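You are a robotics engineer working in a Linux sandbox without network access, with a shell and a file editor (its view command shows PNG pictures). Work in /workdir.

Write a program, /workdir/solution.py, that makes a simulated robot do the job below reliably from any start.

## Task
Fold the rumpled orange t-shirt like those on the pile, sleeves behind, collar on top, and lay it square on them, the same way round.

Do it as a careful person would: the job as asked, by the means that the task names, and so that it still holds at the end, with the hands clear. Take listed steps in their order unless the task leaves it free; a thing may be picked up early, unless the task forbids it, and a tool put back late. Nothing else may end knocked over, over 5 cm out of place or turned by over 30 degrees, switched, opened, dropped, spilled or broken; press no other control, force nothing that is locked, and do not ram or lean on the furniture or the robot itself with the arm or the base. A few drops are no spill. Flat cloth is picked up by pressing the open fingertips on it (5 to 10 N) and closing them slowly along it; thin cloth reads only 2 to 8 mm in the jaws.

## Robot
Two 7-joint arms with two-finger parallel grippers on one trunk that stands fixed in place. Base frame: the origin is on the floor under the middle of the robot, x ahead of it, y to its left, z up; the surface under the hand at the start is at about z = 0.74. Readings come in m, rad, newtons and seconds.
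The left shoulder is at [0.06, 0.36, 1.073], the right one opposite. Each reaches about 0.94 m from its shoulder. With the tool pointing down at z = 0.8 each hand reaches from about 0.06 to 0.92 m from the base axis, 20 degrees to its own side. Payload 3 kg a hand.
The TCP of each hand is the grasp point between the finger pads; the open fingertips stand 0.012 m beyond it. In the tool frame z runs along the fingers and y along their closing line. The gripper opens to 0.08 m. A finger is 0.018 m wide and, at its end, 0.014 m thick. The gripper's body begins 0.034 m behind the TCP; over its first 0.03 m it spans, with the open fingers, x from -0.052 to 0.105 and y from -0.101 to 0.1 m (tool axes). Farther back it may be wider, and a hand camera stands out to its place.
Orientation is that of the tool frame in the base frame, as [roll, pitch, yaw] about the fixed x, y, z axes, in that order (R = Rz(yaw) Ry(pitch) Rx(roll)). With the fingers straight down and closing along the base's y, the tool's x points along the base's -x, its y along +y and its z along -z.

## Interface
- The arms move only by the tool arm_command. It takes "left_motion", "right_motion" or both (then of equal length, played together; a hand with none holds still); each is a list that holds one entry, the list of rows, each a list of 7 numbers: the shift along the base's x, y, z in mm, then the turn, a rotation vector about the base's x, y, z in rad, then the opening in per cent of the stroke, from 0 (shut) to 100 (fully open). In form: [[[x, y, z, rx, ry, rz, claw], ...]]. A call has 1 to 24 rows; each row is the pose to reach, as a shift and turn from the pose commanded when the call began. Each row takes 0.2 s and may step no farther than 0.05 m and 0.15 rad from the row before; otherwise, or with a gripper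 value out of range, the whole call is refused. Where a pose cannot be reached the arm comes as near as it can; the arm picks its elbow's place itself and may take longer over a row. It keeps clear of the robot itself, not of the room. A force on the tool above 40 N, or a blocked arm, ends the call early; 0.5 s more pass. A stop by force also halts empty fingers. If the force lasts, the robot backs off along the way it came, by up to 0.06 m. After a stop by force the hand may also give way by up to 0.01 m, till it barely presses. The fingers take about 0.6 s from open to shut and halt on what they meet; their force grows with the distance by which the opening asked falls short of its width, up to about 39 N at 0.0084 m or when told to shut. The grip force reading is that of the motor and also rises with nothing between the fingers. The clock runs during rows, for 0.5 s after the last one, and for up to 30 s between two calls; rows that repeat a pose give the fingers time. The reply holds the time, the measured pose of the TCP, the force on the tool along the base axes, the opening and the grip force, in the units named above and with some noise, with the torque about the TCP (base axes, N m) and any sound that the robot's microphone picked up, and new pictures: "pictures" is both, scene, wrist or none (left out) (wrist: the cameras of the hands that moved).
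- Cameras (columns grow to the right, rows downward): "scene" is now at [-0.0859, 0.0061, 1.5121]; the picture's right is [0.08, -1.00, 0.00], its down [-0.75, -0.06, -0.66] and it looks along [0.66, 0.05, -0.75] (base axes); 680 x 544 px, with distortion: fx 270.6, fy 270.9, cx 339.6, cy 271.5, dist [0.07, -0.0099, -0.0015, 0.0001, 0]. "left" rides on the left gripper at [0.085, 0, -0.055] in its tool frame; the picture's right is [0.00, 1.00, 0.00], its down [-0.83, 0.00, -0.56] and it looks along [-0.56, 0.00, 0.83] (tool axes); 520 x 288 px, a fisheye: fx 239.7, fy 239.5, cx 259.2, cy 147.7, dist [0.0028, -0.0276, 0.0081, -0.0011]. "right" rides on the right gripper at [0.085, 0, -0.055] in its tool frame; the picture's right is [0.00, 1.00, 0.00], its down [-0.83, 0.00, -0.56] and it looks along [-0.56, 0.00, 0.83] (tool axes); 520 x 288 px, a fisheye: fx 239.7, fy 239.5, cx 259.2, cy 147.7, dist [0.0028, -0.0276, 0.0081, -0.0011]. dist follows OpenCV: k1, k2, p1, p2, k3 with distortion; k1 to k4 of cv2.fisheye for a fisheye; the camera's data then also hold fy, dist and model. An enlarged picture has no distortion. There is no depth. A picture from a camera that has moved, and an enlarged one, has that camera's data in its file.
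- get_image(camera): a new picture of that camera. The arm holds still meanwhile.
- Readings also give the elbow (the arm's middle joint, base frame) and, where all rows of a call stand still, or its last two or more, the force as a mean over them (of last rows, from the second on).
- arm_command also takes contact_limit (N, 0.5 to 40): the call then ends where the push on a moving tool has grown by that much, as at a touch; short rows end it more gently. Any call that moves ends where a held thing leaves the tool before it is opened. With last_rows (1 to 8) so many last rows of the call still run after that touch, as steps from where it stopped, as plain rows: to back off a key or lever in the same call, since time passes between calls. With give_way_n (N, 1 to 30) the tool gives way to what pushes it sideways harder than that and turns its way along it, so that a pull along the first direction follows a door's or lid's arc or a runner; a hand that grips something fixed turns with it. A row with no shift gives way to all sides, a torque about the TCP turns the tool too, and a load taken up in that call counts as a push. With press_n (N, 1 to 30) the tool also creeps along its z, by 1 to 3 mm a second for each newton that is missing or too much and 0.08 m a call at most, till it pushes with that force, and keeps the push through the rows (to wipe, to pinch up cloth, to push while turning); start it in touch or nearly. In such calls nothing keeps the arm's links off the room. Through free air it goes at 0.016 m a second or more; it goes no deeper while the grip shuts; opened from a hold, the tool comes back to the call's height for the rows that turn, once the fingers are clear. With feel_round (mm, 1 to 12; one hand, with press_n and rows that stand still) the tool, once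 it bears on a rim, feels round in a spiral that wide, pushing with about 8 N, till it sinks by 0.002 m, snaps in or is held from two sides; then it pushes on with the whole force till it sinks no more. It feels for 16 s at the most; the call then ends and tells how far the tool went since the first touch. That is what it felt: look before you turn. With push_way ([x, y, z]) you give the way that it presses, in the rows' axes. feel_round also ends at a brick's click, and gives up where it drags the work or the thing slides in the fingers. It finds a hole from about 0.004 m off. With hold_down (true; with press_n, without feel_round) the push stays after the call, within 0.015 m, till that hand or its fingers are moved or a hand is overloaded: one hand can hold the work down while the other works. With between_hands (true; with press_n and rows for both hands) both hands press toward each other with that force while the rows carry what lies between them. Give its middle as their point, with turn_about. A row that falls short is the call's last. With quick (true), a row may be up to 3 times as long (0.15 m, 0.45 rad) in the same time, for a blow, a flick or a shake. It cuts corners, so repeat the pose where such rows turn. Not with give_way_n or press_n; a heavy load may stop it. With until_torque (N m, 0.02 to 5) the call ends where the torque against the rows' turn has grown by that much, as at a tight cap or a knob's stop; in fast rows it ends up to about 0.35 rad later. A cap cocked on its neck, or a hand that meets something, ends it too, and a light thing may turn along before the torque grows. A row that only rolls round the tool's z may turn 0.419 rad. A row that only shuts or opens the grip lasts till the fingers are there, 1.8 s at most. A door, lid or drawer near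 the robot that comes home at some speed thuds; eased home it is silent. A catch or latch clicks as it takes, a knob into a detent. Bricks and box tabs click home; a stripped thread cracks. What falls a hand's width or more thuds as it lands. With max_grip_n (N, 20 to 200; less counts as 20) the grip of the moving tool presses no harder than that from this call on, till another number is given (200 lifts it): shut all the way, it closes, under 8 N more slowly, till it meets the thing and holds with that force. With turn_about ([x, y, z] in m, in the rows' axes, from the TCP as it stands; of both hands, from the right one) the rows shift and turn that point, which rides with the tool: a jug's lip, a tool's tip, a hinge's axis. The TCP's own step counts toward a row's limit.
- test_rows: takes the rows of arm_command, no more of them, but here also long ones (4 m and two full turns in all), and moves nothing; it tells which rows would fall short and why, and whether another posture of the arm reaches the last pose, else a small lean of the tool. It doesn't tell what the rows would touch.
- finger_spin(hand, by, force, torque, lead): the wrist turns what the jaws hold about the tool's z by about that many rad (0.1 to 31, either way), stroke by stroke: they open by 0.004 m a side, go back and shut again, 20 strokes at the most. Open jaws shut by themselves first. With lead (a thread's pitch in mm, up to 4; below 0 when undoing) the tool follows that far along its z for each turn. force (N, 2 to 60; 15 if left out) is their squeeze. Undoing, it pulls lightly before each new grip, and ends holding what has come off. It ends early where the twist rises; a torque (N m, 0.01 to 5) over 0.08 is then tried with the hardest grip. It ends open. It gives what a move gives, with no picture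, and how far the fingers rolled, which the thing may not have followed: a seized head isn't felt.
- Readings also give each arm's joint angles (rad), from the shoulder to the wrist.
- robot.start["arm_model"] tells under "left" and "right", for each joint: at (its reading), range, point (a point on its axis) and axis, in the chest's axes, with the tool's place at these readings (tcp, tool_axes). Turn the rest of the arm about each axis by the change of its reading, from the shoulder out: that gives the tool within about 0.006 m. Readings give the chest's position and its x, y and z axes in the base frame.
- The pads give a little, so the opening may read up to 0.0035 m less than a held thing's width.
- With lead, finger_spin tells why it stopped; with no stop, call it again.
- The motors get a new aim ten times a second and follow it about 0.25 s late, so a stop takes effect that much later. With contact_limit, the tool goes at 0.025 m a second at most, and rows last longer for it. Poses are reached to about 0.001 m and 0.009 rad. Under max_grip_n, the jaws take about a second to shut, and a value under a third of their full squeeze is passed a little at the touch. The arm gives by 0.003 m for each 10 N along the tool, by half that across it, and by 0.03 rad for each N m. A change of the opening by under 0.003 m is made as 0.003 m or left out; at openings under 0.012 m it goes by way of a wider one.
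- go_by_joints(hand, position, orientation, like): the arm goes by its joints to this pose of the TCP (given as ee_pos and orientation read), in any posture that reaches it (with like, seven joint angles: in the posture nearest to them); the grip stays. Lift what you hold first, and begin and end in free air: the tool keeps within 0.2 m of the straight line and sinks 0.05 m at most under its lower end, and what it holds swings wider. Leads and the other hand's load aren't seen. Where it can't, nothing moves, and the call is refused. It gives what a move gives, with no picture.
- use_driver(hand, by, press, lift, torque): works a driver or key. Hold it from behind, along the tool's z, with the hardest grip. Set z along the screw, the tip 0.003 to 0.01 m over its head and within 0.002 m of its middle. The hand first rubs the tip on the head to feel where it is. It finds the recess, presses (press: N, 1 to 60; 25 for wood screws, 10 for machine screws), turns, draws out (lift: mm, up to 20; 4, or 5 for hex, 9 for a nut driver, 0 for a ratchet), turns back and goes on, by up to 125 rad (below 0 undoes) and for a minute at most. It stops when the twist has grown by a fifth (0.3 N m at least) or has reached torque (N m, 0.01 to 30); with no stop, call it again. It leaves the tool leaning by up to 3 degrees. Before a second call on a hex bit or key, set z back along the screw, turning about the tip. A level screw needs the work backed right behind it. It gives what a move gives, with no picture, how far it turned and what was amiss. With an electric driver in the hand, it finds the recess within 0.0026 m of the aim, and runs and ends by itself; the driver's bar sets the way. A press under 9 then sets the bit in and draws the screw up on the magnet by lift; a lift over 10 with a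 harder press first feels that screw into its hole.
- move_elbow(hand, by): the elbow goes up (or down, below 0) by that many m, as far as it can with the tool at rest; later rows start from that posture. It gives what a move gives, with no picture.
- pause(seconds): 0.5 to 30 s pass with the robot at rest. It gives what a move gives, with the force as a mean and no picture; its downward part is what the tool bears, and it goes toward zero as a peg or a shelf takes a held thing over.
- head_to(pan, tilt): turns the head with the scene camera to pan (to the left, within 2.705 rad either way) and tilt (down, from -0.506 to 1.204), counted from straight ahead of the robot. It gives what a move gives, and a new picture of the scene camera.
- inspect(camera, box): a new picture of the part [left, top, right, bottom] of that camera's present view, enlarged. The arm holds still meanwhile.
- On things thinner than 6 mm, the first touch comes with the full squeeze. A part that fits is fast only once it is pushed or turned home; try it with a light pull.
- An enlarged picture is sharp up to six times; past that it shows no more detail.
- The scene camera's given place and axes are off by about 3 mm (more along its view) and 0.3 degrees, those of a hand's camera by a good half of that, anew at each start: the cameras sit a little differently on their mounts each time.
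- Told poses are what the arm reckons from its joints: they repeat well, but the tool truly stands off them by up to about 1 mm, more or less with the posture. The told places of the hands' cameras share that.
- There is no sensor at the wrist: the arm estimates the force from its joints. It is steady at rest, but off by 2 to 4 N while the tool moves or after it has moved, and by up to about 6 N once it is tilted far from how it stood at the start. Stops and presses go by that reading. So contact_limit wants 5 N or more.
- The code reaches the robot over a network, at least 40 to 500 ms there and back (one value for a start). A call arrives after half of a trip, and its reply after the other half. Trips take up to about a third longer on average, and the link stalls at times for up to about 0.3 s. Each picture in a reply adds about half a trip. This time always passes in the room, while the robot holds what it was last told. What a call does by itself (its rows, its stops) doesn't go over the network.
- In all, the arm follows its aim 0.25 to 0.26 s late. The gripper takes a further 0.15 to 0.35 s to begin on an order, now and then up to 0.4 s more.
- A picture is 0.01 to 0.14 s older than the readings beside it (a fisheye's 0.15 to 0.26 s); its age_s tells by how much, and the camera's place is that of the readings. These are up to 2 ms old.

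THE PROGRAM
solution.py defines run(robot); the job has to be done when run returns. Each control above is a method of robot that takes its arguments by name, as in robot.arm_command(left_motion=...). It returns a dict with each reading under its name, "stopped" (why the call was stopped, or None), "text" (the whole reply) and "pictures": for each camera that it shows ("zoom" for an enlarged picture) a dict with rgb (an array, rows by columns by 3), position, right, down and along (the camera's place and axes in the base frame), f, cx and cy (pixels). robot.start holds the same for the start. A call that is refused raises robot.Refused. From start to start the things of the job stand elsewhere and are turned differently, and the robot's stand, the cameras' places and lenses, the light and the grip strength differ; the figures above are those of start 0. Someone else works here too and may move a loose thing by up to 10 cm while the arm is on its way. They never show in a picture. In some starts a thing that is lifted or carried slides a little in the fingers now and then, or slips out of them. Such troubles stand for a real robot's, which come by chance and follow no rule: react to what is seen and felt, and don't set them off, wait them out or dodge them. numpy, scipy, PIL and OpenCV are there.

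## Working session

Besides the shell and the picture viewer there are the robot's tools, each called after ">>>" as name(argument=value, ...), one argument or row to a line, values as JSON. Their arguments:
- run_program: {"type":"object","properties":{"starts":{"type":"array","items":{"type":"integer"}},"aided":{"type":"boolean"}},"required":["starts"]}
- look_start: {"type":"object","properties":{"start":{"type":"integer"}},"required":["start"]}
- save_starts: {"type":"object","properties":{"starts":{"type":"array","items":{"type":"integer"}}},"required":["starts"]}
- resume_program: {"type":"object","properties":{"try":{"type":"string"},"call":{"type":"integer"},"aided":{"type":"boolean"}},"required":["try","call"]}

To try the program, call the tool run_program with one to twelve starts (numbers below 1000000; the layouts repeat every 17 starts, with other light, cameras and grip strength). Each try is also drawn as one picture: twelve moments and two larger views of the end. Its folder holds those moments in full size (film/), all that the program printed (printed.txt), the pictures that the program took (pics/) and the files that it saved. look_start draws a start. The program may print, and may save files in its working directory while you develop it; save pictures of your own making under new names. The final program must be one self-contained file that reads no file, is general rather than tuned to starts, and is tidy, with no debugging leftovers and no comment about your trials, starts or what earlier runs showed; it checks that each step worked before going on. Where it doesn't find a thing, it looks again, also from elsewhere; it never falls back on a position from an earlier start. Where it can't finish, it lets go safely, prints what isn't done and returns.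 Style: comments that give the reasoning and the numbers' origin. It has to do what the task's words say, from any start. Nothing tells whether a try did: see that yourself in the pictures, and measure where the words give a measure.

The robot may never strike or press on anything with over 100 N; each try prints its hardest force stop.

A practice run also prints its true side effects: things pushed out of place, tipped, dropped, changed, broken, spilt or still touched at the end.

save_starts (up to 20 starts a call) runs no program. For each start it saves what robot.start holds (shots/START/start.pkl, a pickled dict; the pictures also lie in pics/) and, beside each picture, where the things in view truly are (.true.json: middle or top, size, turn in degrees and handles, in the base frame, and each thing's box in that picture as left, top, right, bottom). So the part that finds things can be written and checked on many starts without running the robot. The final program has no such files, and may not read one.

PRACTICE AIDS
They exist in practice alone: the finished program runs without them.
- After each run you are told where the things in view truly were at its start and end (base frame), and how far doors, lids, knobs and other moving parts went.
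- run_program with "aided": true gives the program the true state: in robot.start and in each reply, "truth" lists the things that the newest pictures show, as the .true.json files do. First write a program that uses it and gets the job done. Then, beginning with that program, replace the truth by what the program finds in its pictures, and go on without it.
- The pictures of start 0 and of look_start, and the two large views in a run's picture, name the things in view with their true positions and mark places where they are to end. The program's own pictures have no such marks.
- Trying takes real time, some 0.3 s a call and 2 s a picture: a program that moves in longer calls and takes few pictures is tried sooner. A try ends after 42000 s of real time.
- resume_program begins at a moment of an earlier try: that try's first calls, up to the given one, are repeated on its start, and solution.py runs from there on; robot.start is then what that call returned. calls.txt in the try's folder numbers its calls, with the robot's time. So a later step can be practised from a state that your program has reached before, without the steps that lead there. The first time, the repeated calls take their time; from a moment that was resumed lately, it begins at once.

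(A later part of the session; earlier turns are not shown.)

```bash
cd /workdir/dev; cat a_head.py log.py
```

```text
"""Folds a rumpled t-shirt like those on the pile and lays it square on them.

1. Survey the table and the pile.
2. Unfold: hang the shirt from one tip, then from two, until its hem or its shoulders lie free.
   Held by those, it is laid flat, face down, with the collar toward the robot.
3. Fold both sides in by their sleeves, then the collar half over the hem half. The print and
   the collar are now on top, and the collar points away from the robot.
4. Draw the packet onto the pile by its side edge.

Every step is judged from a new picture. After a bad one the work goes back to step 2.
"""
import math
from typing import NamedTuple

import cv2
import numpy as np
from scipy import interpolate, ndimage, optimize
from scipy.spatial.transform import Rotation

HANDS = ("left", "right")
SIDE = {"left": 1, "right": -1}
UP = np.array([0.0, 0.0, 1.0])
TOLD_TOP = 0.74      # the table's height as told; it is felt before any cloth is touched
TIP = 0.012          # the fingertips stand this far beyond the TCP
HALF_FINGER = 0.009
CRAMPED = 0.35       # nearer than this to its shoulder, a hand meets its own arm's foot
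# Corners of the gripper's body and camera in tool axes, from the told sizes.
BODY = np.array([(x, y, z) for x in (-0.055, 0.12) for y in (-0.102, 0.102) for z in (-0.034, -0.11)])


class Mishap(Exception):
    """A step didn't work, but the job can go on from what is seen next."""


class GiveUp(Exception):
    """The job can't be finished."""


def unit(v):
    v = np.asarray(v, float)
    return v / max(np.linalg.norm(v), 1e-9)


def heading(v):
    return math.atan2(v[1], v[0])


def way(angle):
    return np.array([np.cos(angle), np.sin(angle)])


def normal(v):
    return np.array([-v[1], v[0]])


def wrap(angle):
    return (angle + math.pi) % (2 * math.pi) - math.pi


def dist(a, b):
    return float(np.linalg.norm(np.subtract(a, b)))


def at(xy, z):
    return np.array([xy[0], xy[1], z], float)


def over(excess):
    return np.maximum(excess, 0)


class Frame(NamedTuple):
    """Axes on the table: v runs along the angle, u to the left of it."""
    origin: np.ndarray
    angle: float

    def place(self, uv):
        uv = np.asarray(uv, float)
        return self.origin + uv[..., :1] * normal(way(self.angle)) + uv[..., 1:] * way(self.angle)

    def own(self, xy):
        rel = np.asarray(xy) - self.origin
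        return np.stack([rel @ normal(way(self.angle)), rel @ way(self.angle)], -1)

    def slid(self, length, turn):
        """The frame after it has gone along its own u on a circular arc."""
        chord = length * np.sinc(turn / 2 / math.pi)
        return Frame(self.origin + normal(way(self.angle + turn / 2)) * chord, self.angle + turn)


# ---------------------------------------------------------------- arms

class Pose(NamedTuple):
    """A hand's pose. At yaw 0 the jaws close along y and the camera is on the robot's side.

    lean is a level vector: the way the fingers tip from straight down, as long as the angle.
    """
    pos: np.ndarray
    yaw: float
    lean: np.ndarray
    claw: float

    def rotation(self):
        tip = Rotation.from_rotvec([self.lean[1], -self.lean[0], 0.0])
        return tip * Rotation.from_euler("z", self.yaw) * Rotation.from_euler("y", math.pi)

    def toward(self, other, share):
        return Pose(*(a + (b - a) * share for a, b in zip(self, other)))

    def shifted(self, by):
        return self._replace(pos=self.pos + by)

    def body(self):
        return self.pos + self.rotation().apply(BODY)


def shoulder(hand):
    return np.array([0.06, 0.36 * SIDE[hand], 1.073])


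def stretch(hand, xy):
    """The level distance from a hand's shoulder."""
    return np.linalg.norm(np.asarray(xy)[..., :2] - shoulder(hand)[:2], axis=-1)


def outward(hand, pos):
    return unit(np.asarray(pos)[:2] - shoulder(hand)[:2])


def reaches(hand, pos, lean):
    """Whether the wrist stays within the arm's length (link sizes from the arm model)."""
    size = np.linalg.norm(lean)
    axis = at(unit(lean) * math.sin(size), -math.cos(size))
    arm = pos - 0.207 * axis - shoulder(hand)
    along = arm @ axis
    return math.hypot(along, np.linalg.norm(arm - along * axis) - 0.088) <= 0.69


def lean_to_reach(hand, pos, toward, most, lean=(0.0, 0.0)):
    """The lean with the least added along `toward` that brings pos within reach, or None."""
    for size in np.arange(0, most + 1e-6, 0.025):
        if reaches(hand, pos, lean + toward * size):
            return lean + toward * size
    return None


def in_reach(hand, pos):
    return lean_to_reach(hand, pos, outward(hand, pos), 1.3) is not None


def tilt_rise(lean):
    """How much higher the TCP must be for fingertips that lean about their closing line."""
    return TIP * (math.cos(lean) - 1) + HALF_FINGER * math.sin(lean)


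def wrist_room(hand, pos, yaw):
    """How far the last joint is from the ends of its range (from the arm model)."""
    joint = SIDE[hand] * (yaw - heading(outward(hand, pos)))
    return min(joint + 3.648, 2.077 - joint)


def apart(one, other):
    """Whether two hands keep 15 mm between their bodies, seen from above."""
    a, b = one.body()[:, :2], other.body()[:, :2]
    ways = [way(yaw + k * math.pi / 2) for yaw in (one.yaw, other.yaw) for k in range(4)]
    return any((a @ w).min() - (b @ w).max() > 0.015 for w in ways)


class Arms:
    """Turns poses in the base frame into the rows of arm_command."""

    def __init__(self, robot):
        self.robot = robot
        self.reading = robot.start
        self.pose = {}
        for hand in HANDS:
            shut = self.reading[hand + "_grip_force"] > 3
            self.note(hand, 0.0 if shut else min(100.0, self.gap(hand) / 0.0008))

    def note(self, hand, claw):
        """Takes the hand's pose from the last reading."""
        pos = np.array(self.reading[hand + "_ee_pos"], float)
        turn = Rotation.from_euler("xyz", self.reading[hand + "_orientation"])
        axis = turn.apply(UP)
        lean = unit(axis[:2]) * math.acos(min(1.0, -axis[2]))
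        upright = Rotation.from_rotvec([-lean[1], lean[0], 0.0]) * turn
        yaw = heading(-upright.apply([1.0, 0, 0]))
        # The last joint tells which whole turn the yaw is on.
        about = heading(outward(hand, pos)) + SIDE[hand] * self.reading[hand + "_joint angles"][6]
        self.pose[hand] = Pose(pos, about + wrap(yaw - about), lean, claw)

    def gap(self, hand):
        return self.reading[hand + "_finger_gap"]

    def force(self, hand):
        """How hard the hand presses down."""
        return self.reading[hand + "_wrist_force"][2]

    def holds(self, hand):
        """Thin cloth reads 2 mm or more in shut jaws; empty ones read under 1 mm."""
        return self.pose[hand].claw == 0 and self.gap(hand) > 0.0012

    def aim(self, hand, pos, yaw=None, claw=None, lean=(0.0, 0.0)):
        """A pose at pos, leaning as asked and then outward just enough to reach it."""
        now = self.pose[hand]
        pos = np.asarray(pos, float)
        lean = lean_to_reach(hand, pos, outward(hand, pos), 1.3, lean)
        if lean is None:
            lean = outward(hand, pos) * 1.1
        return Pose(pos, now.yaw if yaw is None else yaw, lean, now.claw if claw is None else claw)

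    def send(self, rows, **options):
        motion = {}
        for hand in rows[0]:
            base = self.pose[hand]
            back = base.rotation().inv()
            motion[hand + "_motion"] = [[[*map(float, (row[hand].pos - base.pos) * 1000),
                                          *map(float, (row[hand].rotation() * back).as_rotvec()),
                                          float(np.clip(row[hand].claw, 0, 100))] for row in rows]]
        self.reading = self.robot.arm_command(pictures="none", **motion, **options)
        done = not self.reading["stopped"]
        for hand, goal in rows[-1].items():
            self.note(hand, goal.claw)
            done &= dist(self.pose[hand].pos, goal.pos) < (0.05 if "press_n" in options else 0.015)
        LOG(self, rows, options, done)  #DEV
        return done

    def try_move(self, *stages, **options):
        """Goes straight from stage to stage; tells whether the hands got there.

        A stage gives poses by hand, and may ask for at least so many "rows" or a shorter "step".
        Rows stay a little under the limits of 0.05 m and 0.15 rad.
        """
        hands = [h for h in HANDS if any(h in stage for stage in stages)]
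        now = {h: self.pose[h] for h in hands}
        rows = []
        for stage in stages:
            goal = {h: stage.get(h, now[h]) for h in hands}
            count = stage.get("rows", 1)
            for h in hands:
                count = max(count, math.ceil(dist(goal[h].pos, now[h].pos) / stage.get("step", 0.047)),
                            math.ceil(self.turn(now[h], goal[h]) / 0.14))
            rows += [{h: now[h].toward(goal[h], k / count) for h in hands} for k in range(1, count + 1)]
            now = goal
        while rows:
            # A rotation vector can't tell a turn of more than half a circle.
            count = 1
            while count < min(24, len(rows)) and all(self.turn(self.pose[h], rows[count][h]) < 2.9 for h in hands):
                count += 1
            if not self.send(rows[:count], **options):
                return False
            rows = rows[count:]
        return True

    @staticmethod
    def turn(one, other):
        return abs(one.yaw - other.yaw) + dist(one.lean, other.lean)

    def move(self, *stages, **options):
        if not self.try_move(*stages, **options):
            raise Mishap(self.reading["stopped"] or "a hand fell short of its place")

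    def untwist(self, hand):
        """Brings an arm whose elbow has swung aside back to the upright posture."""
        joints = self.reading[hand + "_joint angles"]
        if max(abs(joints[0]), abs(joints[2]), abs(joints[4])) < 0.7:
            return
        pose = self.pose[hand]
        try:
            self.reading = self.robot.go_by_joints(
                hand=hand, position=pose.pos.tolist(), orientation=pose.rotation().as_euler("xyz").tolist(),
                like=[0, 0, 0, 2.0, 0, 1.13, -0.5])
        except self.robot.Refused:
            return
        self.note(hand, pose.claw)
        DEV("   untwist", hand, joints, self.reading[hand + "_joint angles"])  #DEV


import time, pickle, sys
_OUT=open('full.txt','w')
def DEV(*a): print(*a,file=_OUT,flush=True)
_T0=time.time(); _N=[0]; _TRUTH=[None]
_PILE=[None]
def _truth(rep):
    p=[(t["centre"][:2],t["yaw"],t["tilt"]) for t in sorted(rep.get("truth",[]) or [],key=lambda t:-t["centre"][2]) if 'yaw' in t and 'folded' in t['name']]
    if p: _PILE[0]=p
    for t in rep.get('truth',[]) or []:
        if 'own_corners' in t: _TRUTH[0]=t; return t
def LOG(arms, rows, options, done):
    r=arms.reading; t=_truth(r)
    s=f"[{time.time()-_T0:.0f}s t={r['t']}] {len(rows)} rows {options or ''} {'' if done else 'NOT DONE'}"
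    for h in rows[0]:
        s+=f" | {h[0]} {r[h+'_ee_pos']} err={dist(r[h+'_ee_pos'],rows[-1][h].pos)*1000:.0f} yaw={rows[-1][h].yaw:.2f} lean={np.linalg.norm(rows[-1][h].lean):.2f} F={r[h+'_wrist_force']} gap={r[h+'_finger_gap']} g={r[h+'_grip_force']} q={[round(v,1) for v in r[h+'_joint angles']]}"
    DEV(s)
    if not done or r['stopped']: DEV('   !!', r['stopped'], '|', ' / '.join(l for l in r['text'].split('\n') if not l.startswith(('left_','right_','chest','head','t:','left joints','right joints')))[:400])
    if t: DEV('      T', t['own_corners'], t['neck'], t['lies_open'], t['top_z'])
def KEEP(name, **what):
    _N[0]+=1
    what['truth']=_TRUTH[0]; what['pile']=_PILE[0]
    pickle.dump(what, open(f'k{_N[0]:02d}_{name}.pkl','wb'))
    DEV('   keep', _N[0], name, _PILE[0])
LAY={0:0.6105,1:0.4585,2:0.6274,3:0.5425,4:0.5904,5:0.4799,6:0.4323,7:0.5441,8:0.6322,9:0.5885,10:0.5816,11:0.6428,12:0.5078,13:0.5464,14:0.5243,15:0.5398,16:0.5756}
NEAR={0:.285,1:.19,2:.28,3:.235,4:.44,5:.24,6:.24,7:.285,8:.24,9:.29,10:.29,11:.39,12:.29,13:.24,14:.24,15:.24,16:.19}
def layout(robot):
    return min(LAY,key=lambda k:abs(LAY[k]-robot.start['left_ee_pos'][0]))
```

```bash
cd /workdir/dev; cat b_eyes.py
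```

```text
# ---------------------------------------------------------------- pictures

def project(cam, points):
    rel = np.asarray(points, float) - cam["position"]
    depth = np.maximum(rel @ cam["along"], 1e-3)
    x, y = rel @ cam["right"] / depth, rel @ cam["down"] / depth
    k = cam.get("dist")
    if k is not None and cam.get("model") == "fisheye":
        r = np.hypot(x, y) + 1e-9
        t = np.arctan(r)
        grow = t * (1 + k[0] * t**2 + k[1] * t**4 + k[2] * t**6 + k[3] * t**8) / r
        x, y = x * grow, y * grow
    elif k is not None:
        r2 = np.minimum(x * x + y * y, 4.0)
        grow = 1 + k[0] * r2 + k[1] * r2**2 + k[4] * r2**3
        x, y = (x * grow + 2 * k[2] * x * y + k[3] * (r2 + 2 * x * x),
                y * grow + k[2] * (r2 + 2 * y * y) + 2 * k[3] * x * y)
    return np.stack([cam["f"] * x + cam["cx"], cam.get("fy", cam["f"]) * y + cam["cy"]], -1)


class Plan:
    """A picture redrawn as a map of the level plane at z: rows run along x, columns along y."""

    def __init__(self, cam, z, low, high, cell=0.0015):
        self.cam, self.z, self.low, self.cell = cam, z, np.array(low, float), cell
        xs, ys = (np.arange(a, b, cell) for a, b in zip(low, high))
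        self.xy = np.stack(np.meshgrid(xs, ys, indexing="ij"), -1)
        uv = project(cam, np.dstack([self.xy, np.full(self.xy.shape[:2], z)])).astype(np.float32)
        self.seen = ((uv > 1) & (uv < np.array(cam["rgb"].shape[1::-1]) - 2)).all(-1)
        self.rgb = cv2.remap(cam["rgb"], uv[..., 0], uv[..., 1], cv2.INTER_LINEAR)
        # A ratio hardly depends on the light: about 0.35 on the cloth, under 0.08 on table and print.
        soft = cv2.GaussianBlur(self.rgb.astype(np.float32), (0, 0), 0.8)
        self.orange = (soft[..., 0] - soft[..., 1]) / (soft[..., 0] + soft[..., 1] + 12) > 0.17

    def read(self, grid, xy):
        ij = (np.atleast_2d(xy) - self.low) / self.cell
        return ndimage.map_coordinates(np.asarray(grid, np.float32), np.moveaxis(ij, -1, 0), order=1, mode="nearest")

    def inside(self, corners):
        """The cells within the convex hull of these points."""
        hull = cv2.convexHull(np.round((corners - self.low) / self.cell).astype(np.int32)[:, ::-1].copy())
        return cv2.fillConvexPoly(np.zeros(self.orange.shape, np.uint8), hull, 1) > 0

    def shapes(self, within=True):
        """The orange patches of over 40 square cm, largest first."""
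        mask = ndimage.binary_opening(ndimage.binary_fill_holes(self.orange & within))
        labels, count = ndimage.label(mask)
        sizes = np.bincount(labels.ravel())[1:] * self.cell**2
        return [Shape(self, labels == k + 1) for k in np.argsort(-sizes) if sizes[k] > 0.004]


def sampled(line, step=0.008):
    line = np.asarray(line, float)
    run = np.r_[0, np.cumsum(np.linalg.norm(np.diff(line, axis=0), axis=1))]
    spots = np.linspace(0, run[-1], int(run[-1] / step) + 1)
    return np.stack([np.interp(spots, run, line[:, k]) for k in (0, 1)], -1)


def mirrored(half):
    return np.vstack([np.array(half)[::-1] * [-1, 1], half])


# The shirt's cut, measured on it lying flat: u across from its middle, v from the hem to the collar.
NECK_BASE = np.array([0.061, 0.423])
SLEEVE_TIP = np.array([0.257, 0.325])
HEM_CORNER = np.array([0.158, 0.0])
LENGTH = 0.435
SLEEVE_V = 0.305     # the middle of a sleeve's outer edge
PRINT_RADIUS = 0.044
COLLAR = sampled(mirrored([(0, 0.42), (0.018, 0.421), (0.034, 0.425), (0.049, 0.433), NECK_BASE, (0.08, 0.414)]), 0.003)
HEM = sampled(mirrored([HEM_CORNER, (0.16, 0.12)]))
CUT = mirrored([HEM_CORNER, (0.161, 0.25), (0.2, 0.249), SLEEVE_TIP, (0.144, 0.392), (0.049, LENGTH)])
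# Places that must be covered with cloth where that piece of the outline is what it seems.
BELOW_COLLAR = mirrored([(0.03, 0.39), (0.07, 0.38), (0.05, 0.35)])
ABOVE_HEM = mirrored([(0.05, 0.04), (0.12, 0.06), (0.05, 0.14)])


class Spot(NamedTuple):
    """A point on the cloth's edge, and the way from there into the cloth."""
    xy: np.ndarray
    inward: np.ndarray
    pointed: bool = True


class Shape:
    """An outline on a plan, with each place's signed distance from it (below zero inside)."""

    def __init__(self, plan, mask):
        self.plan, self.mask = plan, mask
        self.points = plan.xy[mask]
        self.centre = self.points.mean(0)
        self.area = mask.sum() * plan.cell**2
        rims, _ = cv2.findContours(mask.astype(np.uint8), cv2.RETR_EXTERNAL, cv2.CHAIN_APPROX_NONE)
        rim = plan.low + max(rims, key=len)[:, 0, ::-1] * plan.cell
        self.rim = sampled(ndimage.gaussian_filter1d(np.vstack([rim, rim[:1]]), 1.5, axis=0, mode="wrap"), 0.003)[:-1]
        outside, inside = ndimage.distance_transform_edt(~mask), ndimage.distance_transform_edt(mask)
        self.field = ndimage.gaussian_filter(np.where(mask, 0.5 - inside, outside - 0.5), 0.8) * plan.cell

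    def beyond(self, xy):
        return self.plan.read(self.field, xy)

    def spot(self, xy):
        """The outline's nearest point, facing the cloth within 5 cm of it."""
        edge = self.rim[np.argmin(np.linalg.norm(self.rim - xy, axis=1))]
        return Spot(edge, unit(self.points[np.linalg.norm(self.points - edge, axis=1) < 0.05].mean(0) - edge))

    def tip(self, toward):
        return self.spot(self.rim[np.argmax(self.rim @ toward)])

    def edge(self, frame, side, v):
        """The outline's outermost point at v; side is the sign of u."""
        uv = frame.own(self.rim)
        level = abs(uv[:, 1] - v) < max(0.005, abs(uv[:, 1] - v).min() + 0.001)
        return Spot(frame.place([side * (side * uv[level, 0]).max(), v]), -side * normal(way(frame.angle)), False)

    def print_centre(self):
        """The middle of the pale print, or None. It may run over a fold, so the hull bounds it."""
        plan = self.plan
        depth = ndimage.distance_transform_edt(plan.inside(self.rim)) * plan.cell
        labels, _ = ndimage.label(~plan.orange & (depth > 0.004), np.ones((3, 3)))
        for label in np.argsort(-np.bincount(labels.ravel())[1:])[:4] + 1:
            patch = ndimage.binary_fill_holes(labels == label)
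            border = ndimage.binary_dilation(patch) & ~patch
            # Cloth borders the print nearly all round; bare table in a bay of the outline has an open side.
            if patch.sum() * plan.cell**2 > PRINT_RADIUS**2 and plan.orange[border].mean() > 0.75:
                return plan.xy[patch].mean(0)
        return None

    def box(self):
        """The smallest rectangle round it, as a frame at its middle with v the long way, and its size."""
        centre, size, degrees = cv2.minAreaRect(self.rim.astype(np.float32))
        angle = math.radians(degrees) + (math.pi / 2 if size[1] > size[0] else 0)
        return Frame(np.array(centre), angle), np.sort(size)

    def fill(self):
        """The share of that rectangle which its hull covers."""
        return self.plan.inside(self.rim).sum() * self.plan.cell**2 / np.prod(self.box()[1])

    def matches(self, line, covered, keep=5):
        """The best places of a piece of the cut on this outline, as (mean misfit, frame)."""
        middle = line.mean(0)

        def misfit(places):
            c, s = np.cos(places[..., 2:3]), np.sin(places[..., 2:3])

            def beyond(uv):
                u, v = (uv - middle).T
                return self.beyond(np.stack([places[..., 0:1] + v * c - u * s, places[..., 1:2] + v * s + u * c], -1))
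            return np.concatenate([beyond(line), np.maximum(beyond(covered), 0)], -1)

        # Try one point of the piece on every part of the rim at every turn, then refine the best.
        anchor = line[np.argmin(abs(line[:, 0]))] - middle
        turns = np.arange(0, 2 * math.pi, 0.1)
        spots = self.rim[::2, None] - anchor[0] * normal(way(turns)).T - anchor[1] * way(turns).T
        places = np.dstack([spots, np.broadcast_to(turns, spots.shape[:2])]).reshape(-1, 3)
        cost = np.minimum(np.abs(misfit(places)), 0.02).mean(-1)
        found = []
        for _ in range(keep):
            first = places[np.argmin(cost)]
            cost[(np.linalg.norm(places[:, :2] - first[:2], axis=1) < 0.03) & (abs(wrap(places[:, 2] - first[2])) < 0.4)] = 1
            fit = optimize.least_squares(lambda p: misfit((first + p - 1)[None])[0], np.ones(3), loss="soft_l1",
                                         f_scale=0.003, x_scale=[0.01, 0.01, 0.05], diff_step=5e-4, max_nfev=25)
            best = first + fit.x - 1
            frame = Frame(best[:2], float(wrap(best[2])))
            found.append((float(np.abs(fit.fun).sum() / len(line)), frame._replace(origin=frame.place(-middle))))
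        return sorted(found, key=lambda f: f[0])

    def hem_corners(self):
        """Both corners of the hem, where it lies free with the sides running up from it."""
        misfit, frame = self.matches(HEM, ABOVE_HEM)[0]
        DEV("   hem", round(misfit * 1000, 1))  #DEV
        if misfit > 0.0042:
            return None
        corners = [self.tip(unit(frame.place([side, -1]) - frame.origin)) for side in (1, -1)]
        near = [frame.place(HEM_CORNER * [side, 1]) for side in (1, -1)]
        return [c if dist(c.xy, xy) < 0.03 else self.spot(xy) for c, xy in zip(corners, near)]

    def flat_frame(self):
        """The shirt's frame, where the hem and the collar lie as far apart and as square as they are cut."""
        misfit, hem = self.matches(HEM, ABOVE_HEM)[0]
        for notch, collar in self.matches(COLLAR, BELOW_COLLAR) if misfit < 0.0042 else []:
            neck = collar.place([0, LENGTH])
            u, v = hem.own(neck)
            DEV("   flat", round(misfit * 1000, 1), round(notch * 1000, 1), np.round([u, v, wrap(collar.angle - hem.angle)], 3))  #DEV
            if notch < 0.0033 and abs(u) < 0.03 and -0.008 < v - LENGTH < 0.025 and abs(wrap(collar.angle - hem.angle)) < 0.12:
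                return Frame(hem.origin, heading(neck - hem.origin))
        return None


class Table(NamedTuple):
    near: float
    far: float
    right: float
    left: float

    def room(self, xy):
        """How far points lie within the edges."""
        x, y = np.moveaxis(np.asarray(xy), -1, 0)
        return np.minimum(np.minimum(x - self.near, self.far - x), np.minimum(y - self.right, self.left - y))

    def clears(self, pose):
        """Walls may stand right at the far and left edges: the whole hand keeps 3 cm from them."""
        body = np.vstack([pose.body(), pose.pos])
        return body[:, 0].max() < self.far - 0.03 and body[:, 1].max() < self.left - 0.03


def find_table(cam):
    """The light table top stands square to the robot; its edges are the steepest steps in brightness."""
    plan = Plan(cam, TOLD_TOP, (0.1, -1.0), (1.3, 1.0), 0.004)
    light = plan.rgb[..., 1].astype(float)
    xs, ys = plan.xy[:, 0, 0], plan.xy[0, :, 1]
    # Medians along each edge pass over the arms and the shirts.
    rise = np.median(ndimage.gaussian_filter(light, 1.2, order=(1, 0))[:, abs(ys) < 0.4], axis=1)
    near = xs[np.argmax(np.where(xs < 0.6, rise, 0))]
    far = xs[np.argmin(np.where(xs > near + 0.4, rise, 0))]
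    rise = np.median(ndimage.gaussian_filter(light, 1.2, order=(0, 1))[(xs > near + 0.1) & (xs < far)], axis=0)
    return Table(near, far, ys[np.argmax(np.where(ys < -0.3, rise, 0))], ys[np.argmin(np.where(ys > 0.3, rise, 0))])


class Folded(NamedTuple):
    """A folded shirt: its frame (at its middle, v toward the collar), width and length, and top."""
    frame: Frame
    size: np.ndarray
    top: float
    print_at: np.ndarray
    shape: Shape

    def corners(self, margin=0.0):
        return self.frame.place(mirrored([(1, 1), (1, -1)]) * (self.size / 2 + margin))

    def beyond(self, xy):
        """How far points lie outside its rectangle."""
        return (abs(self.frame.own(xy)) - self.size / 2).max(-1)

    def moved(self, frame):
        return self._replace(frame=frame, print_at=frame.place(self.frame.own(self.print_at)))

    def juts(self):
        """How far the outline sticks out beyond the run of its left, right, collar and fold edges."""
        uv = self.frame.own(self.shape.rim)
        found = []
        for k, sign in ((0, 1), (0, -1), (1, 1), (1, -1)):
            out = sign * uv[:, k]
            along = (out > 0) & (abs(uv[:, 1 - k]) < 0.4 * self.size[1 - k])
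            found.append(out.max() - np.median(out[along]))
        return np.array(found)


class Eyes:
    """The cameras. The scene camera's told place is corrected against a hand's camera."""

    def __init__(self, robot):
        self.robot = robot
        self.offset = np.zeros(3)
        self.scene = None
        self.turn(0.0)

    def turn(self, pan):
        """Looking 50 degrees down, the head has the whole table in view."""
        self.scene = self.robot.head_to(pan=pan, tilt=0.87)["pictures"]["scene"]

    def corrected(self, cam):
        return {**cam, "position": np.asarray(cam["position"]) + self.offset}

    def take(self, camera):
        reply = self.robot.get_image(camera=camera)
        _truth(reply)  #DEV
        cam = reply["pictures"][camera]
        return self.corrected(cam) if camera == "scene" else cam

    def enlarged(self, z, low, high):
        """A plan of this part of the table, from an enlarged scene picture."""
        uv = project(self.corrected(self.scene), [(x, y, z) for x in (low[0], high[0]) for y in (low[1], high[1])])
        limit = np.array(self.scene["rgb"].shape[1::-1]) - 1
        box = np.r_[np.clip(uv.min(0), 0, limit), np.clip(uv.max(0), 0, limit)]
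        reply = self.robot.inspect(camera="scene", box=[int(v) for v in box])
        _truth(reply)  #DEV
        return Plan(self.corrected(reply["pictures"]["zoom"]), z, low, high)
```

```bash
cd /workdir/dev; cat c_hands.py
```

```text
# ---------------------------------------------------------------- the workplace

def choose_site(table, pile):
    """Where the flat shirt is to lie: a frame at its collar, with v toward the hem."""
    x, y, angle = (g.ravel() for g in np.meshgrid(table.near + np.arange(-0.005, 0.3, 0.01), np.arange(-0.15, 0.4, 0.01),
                                                  np.arange(-0.6, 0.61, 0.1)))

    def place(u, v):
        return np.stack([x + v * np.cos(angle) - u * np.sin(angle), y + v * np.sin(angle) + u * np.cos(angle)], -1)

    cost = 0.15 * abs(angle) + 0.15 * abs(y - 0.1) + 0.1 * x
    for u, v in CUT:
        room = table.room(place(u, LENGTH - v))
        cost += 0.2 * over(0.03 - room) + 10 * over(-0.005 - room) + 10 * over(0.05 - pile.beyond(place(u, LENGTH - v)))
    for hand in HANDS:
        def far(u, v):
            return stretch(hand, place(SIDE[hand] * u, v))

        # The hands work at the collar, shoulders and sleeves, and out to the hem and a little beyond.
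        for u, v in ((0.07, 0.02), (0.125, 0.05), (0.26, 0.08)):
            cost += 10 * over(CRAMPED + 0.015 - far(u, v))
        cost += 3 * over(far(0.125, 0.48) - 0.89) + over(far(0.14, 0.42) - 0.76) + 2 * over(far(-0.045, 0.11) - 0.76)
        cost += 10 * over(place(SIDE[hand] * 0.14, 0.42)[:, 0] + 0.15 - table.far)
        # A hand at a sleeve's tip spans 0.1 m to the side.
        beside = place(SIDE[hand] * 0.35, 0.11)
        cost += 1 * over(0.02 - pile.beyond(beside)) + 10 * over(beside[:, 1] + 0.04 - table.left)
    best = np.argmin(cost)
    DEV("site", x[best].round(3), y[best].round(3), angle[best].round(2), cost[best].round(3))  #DEV
    return Frame(np.array([x[best], y[best]]), float(angle[best]))


class Grip(NamedTuple):
    """A hand's pose with its open fingertips on the table, and the way into the cloth along its jaws."""
    pose: Pose
    inward: np.ndarray
    cost: float


class Worker:
    """Looking at the table, and picking up and putting down cloth."""

    def __init__(self, robot):
        self.arms = Arms(robot)
        self.eyes = Eyes(robot)
        self.table = find_table(self.eyes.scene)
        self.top = TOLD_TOP
        self.pile = None
        self.site = None

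    def above(self, xy, height):
        """The TCP's place with the fingertips so high over the table."""
        return at(xy, self.top + TIP + height)

    def park(self, hands=HANDS, first=()):
        """Raises the hands out of the scene camera's view, well away from the walls."""
        arms = self.arms
        aside = {"left": min(0.38, self.table.left - 0.17), "right": -0.38}
        last = {**arms.pose, **(first[-1] if first else {})}
        # Hands that are close together draw apart as they rise, and keep their lean till then.
        spread = 0.04 if dist(last["left"].pos, last["right"].pos) < 0.3 else 0.0
        rise = {h: arms.aim(h, at(last[h].pos + [0, SIDE[h] * spread, 0], max(last[h].pos[2] + spread, self.top + 0.16)),
                            claw=last[h].claw, lean=last[h].lean) for h in hands}
        parked = {h: arms.aim(h, [0.55, aside[h], self.top + 0.36], -SIDE[h] * 0.5, 45) for h in hands}
        if first or any(dist(parked[h].pos, arms.pose[h].pos) > 0.02 for h in hands):
            arms.move(*first, rise, parked)
        for hand in hands:
            arms.untwist(hand)

    # ------------------------------------------------------------ looking

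    def survey(self):
        self.park()
        for pan in (-0.3, 0.3, None):
            wide = self.overview()
            piles = [s for s in wide.shapes() if s.print_centre() is not None and s.fill() > 0.88]
            if piles:
                break
            if pan is None:
                raise GiveUp("no pile of folded shirts is in view")
            self.eyes.turn(pan)
        self.table = find_table(wide.cam)
        self.feel_table(wide)
        self.pile = self.measure_folded(piles[0].centre, self.top + 0.04)
        self.park(["right"])
        # A hand's camera is near and well mounted, so its view of the print corrects the scene camera.
        seen = self.eyes.enlarged(self.pile.top, self.pile.print_at - 0.1, self.pile.print_at + 0.1).shapes()
        if seen and seen[0].print_centre() is not None:
            self.eyes.offset += at(self.pile.print_at - seen[0].print_centre(), 0)
        self.site = choose_site(self.table, self.pile)
        DEV("survey", np.round(self.table, 3), self.top, self.eyes.offset.round(4))  #DEV

    def feel_table(self, wide):
        """Touches a bare spot, as gently as cloth is pressed, to learn the table's height."""
        bare = ndimage.distance_transform_edt(~wide.orange) * wide.cell > 0.14
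        bare &= (self.table.room(wide.xy) > 0.16) & (stretch("left", wide.xy) > CRAMPED + 0.05)
        spots = wide.xy[bare]
        xy = spots[np.argmin(np.linalg.norm(spots - (0.55, 0.25), axis=1))]
        arms = self.arms
        arms.move({"left": arms.aim("left", self.above(xy, 0.15))}, {"left": arms.aim("left", self.above(xy, 0.025))})
        for _ in range(3):
            self.press(["left"], 8, 10)
            if arms.force("left") > 5:
                self.top = arms.pose["left"].pos[2] - TIP
                return self.park(["left"])
        raise GiveUp("the table isn't where it was told to be")

    def overview(self):
        t = self.table
        return Plan(self.eyes.take("scene"), self.top + 0.003, (t.near - 0.04, t.right), (t.far - 0.015, t.left), 0.004)

    def follow_pile(self, cam):
        """Notices from its print whether someone has moved the pile."""
        pile = self.pile
        plan = Plan(cam, pile.top, pile.print_at - 0.2, pile.print_at + 0.2, 0.003)
        pale = ndimage.binary_closing(ndimage.binary_fill_holes(plan.orange) & ~plan.orange, iterations=3)
        labels, count = ndimage.label(pale)
        patches = [plan.xy[labels == k] for k in range(1, count + 1)]
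        shifts = [p.mean(0) - pile.print_at for p in patches if len(p) * plan.cell**2 > 2 * PRINT_RADIUS**2]
        shift = min(shifts, key=np.linalg.norm, default=np.zeros(2))
        if 0.015 < np.linalg.norm(shift) < 0.13:
            DEV("PILE MOVED", shift)  #DEV
            self.pile = pile.moved(pile.frame._replace(origin=pile.frame.origin + shift))
            self.site = choose_site(self.table, self.pile)

    def beside_pile(self, plan):
        """The cells that the pile neither covers nor hides from this camera."""
        eye, corners = plan.cam["position"], self.pile.corners(0.012)
        cast = eye[:2] + (corners - eye[:2]) * (eye[2] - plan.z) / (eye[2] - self.pile.top)
        return ~plan.inside(np.vstack([corners, cast]))

    def look(self):
        """The shirt's outline on the table."""
        for pan in (-0.3, 0.3, None):
            wide = self.overview()
            self.follow_pile(wide.cam)
            shapes = wide.shapes(self.beside_pile(wide))
            if shapes:
                plan = self.eyes.enlarged(wide.z, shapes[0].points.min(0) - 0.04, shapes[0].points.max(0) + 0.04)
                shapes = plan.shapes(self.beside_pile(plan) & (self.table.room(plan.xy) > -0.04))
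            if shapes:
                KEEP("look", cam=plan.cam, lo=plan.low, hi=plan.xy[-1, -1], site=tuple(self.site))  #DEV
                return shapes[0]
            if pan is not None:
                self.eyes.turn(pan)
        raise GiveUp("the shirt isn't on the table")

    def viewpoints(self, hand, xy, z, asides=(0.0,)):
        """Poses with the hand's camera 0.38 m over a point, or so far aside of that; none if out of reach."""
        now = self.arms.pose[hand].yaw
        options = [(math.inf, [])]
        for yaw in now + np.arange(-3.6, 3.7, 0.2):
            for slant in (0.0, 0.2, 0.4):
                # The part of the view that the fingers leave free looks 0.42 rad off the tool's axis.
                pose = Pose(np.zeros(3), yaw, -way(yaw) * (0.42 - slant), 100)
                pos = at(xy - way(yaw) * 0.38 * math.tan(slant), z + 0.38) - pose.rotation().apply([0.085, 0, -0.055])
                poses = [pose.shifted(pos + at(normal(way(yaw)) * aside, 0)) for aside in asides]
                if all(reaches(hand, p.pos, p.lean) and wrist_room(hand, p.pos, yaw) > 0.3 and self.table.clears(p)
                       and stretch(hand, p.pos) > CRAMPED for p in poses):
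                    options.append((abs(yaw - now) + 6 * slant, poses))
        return min(options, key=lambda o: o[0])[1]

    def look_down(self, hand, xy, z, asides=(0.0,)):
        poses = self.viewpoints(hand, xy, z, asides)
        if not poses:
            raise Mishap("a hand's camera can't be brought over the cloth")
        cams = []
        for pose in poses:
            # The repeated pose lets the arm settle, since the picture is older than the reading.
            self.arms.move({hand: pose}, {hand: pose})
            cams.append(self.eyes.take(hand))
        return cams

    def measure_folded(self, xy, top):
        """Measures a folded shirt near xy from two sides; the parallax of its print gives its height."""
        cams = self.look_down("right", xy, top, (-0.05, 0.05))
        KEEP("folded", cam=cams[0], cams=cams, lo=xy - 0.2, hi=xy + 0.2)  #DEV

        def nearest(shapes):
            shape = min(shapes, key=lambda s: dist(s.centre, xy), default=None)
            if shape is None or shape.print_centre() is None:
                raise Mishap("no print shows on top of the folded shirt")
            return shape

        eyes = np.array([cam["position"] for cam in cams])
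        rays = [nearest(Plan(cam, top, xy - 0.22, xy + 0.22).shapes()).print_centre() - cam["position"][:2] for cam in cams]
        scale = (eyes[1] - eyes[0])[:2] @ (rays[0] - rays[1]) / dist(*rays)**2
        top = eyes[:, 2].mean() - scale * (eyes[:, 2].mean() - top)
        plans = [Plan(cam, top, xy - 0.22, xy + 0.22) for cam in cams]
        shape = nearest(plans[0].shapes(ndimage.binary_fill_holes(plans[1].orange)))
        frame, size = shape.box()
        # The print lies toward the fold, so the collar is at the other end.
        print_at = shape.print_centre()
        frame = frame._replace(angle=min(frame.angle + np.arange(4) * math.pi / 2,
                                         key=lambda a: way(a) @ (print_at - frame.origin)))
        frame = frame._replace(angle=wrap(frame.angle))
        size = np.ptp(frame.own(shape.rim), axis=0)
        DEV("folded", frame.origin.round(3), round(math.degrees(frame.angle), 1), size.round(3), "top", round(top, 3), "print", frame.own(print_at).round(3), "fill", round(shape.fill(), 3), "juts", Folded(frame, size, 0, 0, shape).juts().round(3), _PILE[0])  #DEV
        return Folded(frame, size, float(top), print_at, shape)

    # ------------------------------------------------------------ handling cloth

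    def grips(self, hand, spot, turn=0.0, askew=1.6, rise=0.0, claw=45, splay=0.0):
        """The ways for a hand to pinch at a spot, best first.

        The jaws close toward the cloth, one fingertip on it and one just off its edge; at most
        `askew` rad off that line where reach or walls demand it. The wrist keeps room for `turn`.
        """
        found = []
        for off in np.arange(-1.5, 1.6, 0.3):
            # Across a pointed tip, the fingers must stand farther in to find cloth under them.
            xy = spot.xy + spot.inward * (0.016 + (0.014 if spot.pointed else -0.004) * abs(math.sin(off)))
            if abs(off) > askew + 0.01 or stretch(hand, xy) < CRAMPED - 0.02 or self.table.room(xy) < 0.005:
                continue
            closing = heading(spot.inward) + off
            for yaw in closing + (np.arange(-3, 4) + 0.5) * math.pi:
                if min(wrist_room(hand, xy, yaw), wrist_room(hand, xy, yaw + turn)) < 0.55:
                    continue
                # Only a lean about the closing line keeps both fingertips down; the camera's side has less room.
                ahead = splay or way(yaw) @ outward(hand, xy) > 0
                lean = lean_to_reach(hand, self.above(xy, rise), way(yaw) * (1 if ahead else -1),
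                                     0.33 - splay if ahead else 0.6, way(yaw) * splay)
                if lean is None:
                    continue
                size = np.linalg.norm(lean)
                pose = Pose(self.above(xy, rise + tilt_rise(size)), yaw, lean, claw)
                if self.table.clears(pose) and self.clears_pile(pose):
                    cost = abs(off) + 2 * size + 0.1 * abs(yaw + turn + SIDE[hand] * 0.7)
                    found.append(Grip(pose, way(closing) * math.cos(off), cost))
        return sorted(found, key=lambda g: g.cost)

    def clears_pile(self, pose):
        """The underside of the gripper's body is hardly higher over the table than the pile is."""
        under = pose.body()[::2]
        rim = np.vstack([np.linspace(a, b, 8) for a in under for b in under])
        return not ((self.pile.beyond(rim[:, :2]) < 0.005) & (rim[:, 2] < self.pile.top)).any()

    def grip_pair(self, spots, turn=0.0, splay=0.0, **options):
        """The best grips of both hands at two spots, the left hand at the left one; None if there are none."""
        spots = sorted(spots, key=lambda s: -s.xy[1])
        # Leaning apart makes room between the arms, but beside the pile a hand must stay upright.
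        lefts, rights = (self.grips(hand, spot, turn, splay=splay, **options) or self.grips(hand, spot, turn, **options)
                         for hand, spot in zip(HANDS, spots))
        pairs = sorted(((a, b) for a in lefts for b in rights), key=lambda p: p[0].cost + p[1].cost)
        return next((dict(zip(HANDS, pair)) for pair in pairs if apart(pair[0].pose, pair[1].pose)), None)

    def press(self, hands, force, rows=4):
        self.arms.move({**{h: self.arms.pose[h] for h in hands}, "rows": rows}, press_n=force, push_way=[0, 0, -1])

    def pinch(self, grips, thick=0.003):
        """Takes hold of the cloth. A hand that comes up empty tries once more, farther in."""
        if not grips:
            raise Mishap("the cloth is out of the hands' reach")
        arms = self.arms
        high = {h: g.pose.shifted(UP * 0.13) for h, g in grips.items()}
        self.close_on(grips, thick, {h: arms.aim(h, p.pos, p.yaw, p.claw, p.lean) for h, p in high.items()})
        for hand, grip in grips.items():
            if not arms.holds(hand):
                DEV("   REPINCH", hand)  #DEV
                again = grip._replace(pose=grip.pose.shifted(at(grip.inward * 0.008, 0)))
                self.close_on({hand: again}, thick, {hand: again.pose.shifted(UP * (thick + 0.025)), "rows": 4})
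        self.check_held(grips)

    def close_on(self, grips, thick, approach):
        """Presses the open fingertips on the cloth with 8 N and closes them along it."""
        arms = self.arms

        def raised(height):
            return {h: g.pose.shifted(UP * height) for h, g in grips.items()}

        arms.move(approach, raised(thick + 0.025), {**raised(thick + 0.004), "rows": 2})
        self.press(grips, 8)
        if min(arms.force(h) for h in grips) < 5:
            self.press(grips, 8)
        felt = {h: arms.pose[h].pos[2] - g.pose.pos[2] for h, g in grips.items()}
        DEV("   thickness", {h: round(1000 * float(v), 1) for h, v in felt.items()}, {h: round(float(g.cost), 2) for h, g in grips.items()})  #DEV
        # Jaws that shut while they bear on the bare table jam, so there the push is taken off first.
        ready = {h: arms.pose[h].shifted(UP * (0.003 if felt[h] < 0.0007 else 0)) for h in grips}
        # Going inward while closing, the outer finger does most of the travel and the cloth stays put.
        shut = {h: ready[h].shifted(at(g.inward * 0.009, 0))._replace(claw=0) for h, g in grips.items()}
        arms.move(*([ready] if min(felt.values()) < 0.0007 else []), {**shut, "rows": 4}, {**shut, "rows": 4})
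        if any(arms.reading[h + "_grip_force"] < 5 for h in grips):
            arms.move({h: arms.pose[h] for h in grips})

    def carry(self, *stages):
        """Moves with cloth in the jaws, and checks that it is still there."""
        self.arms.move(*stages)
        self.check_held([h for h in HANDS if h in stages[-1]])

    def check_held(self, hands):
        if not all(self.arms.holds(h) for h in hands):
            raise Mishap("the cloth isn't in the jaws")

    def let_go(self, hands, claw=35, sweep=(0.0, 0.0), rise=0.02):
        """Opens just wide enough to free the cloth, waits for the fingers, and parks."""
        opened = {h: self.arms.pose[h].shifted(UP * 0.0025)._replace(claw=claw) for h in hands}
        swept = {h: p.shifted(at(sweep, rise)) for h, p in opened.items()}
        self.park(hands, [opened, {**opened, "rows": 4}, {**swept, "rows": 3}])
```

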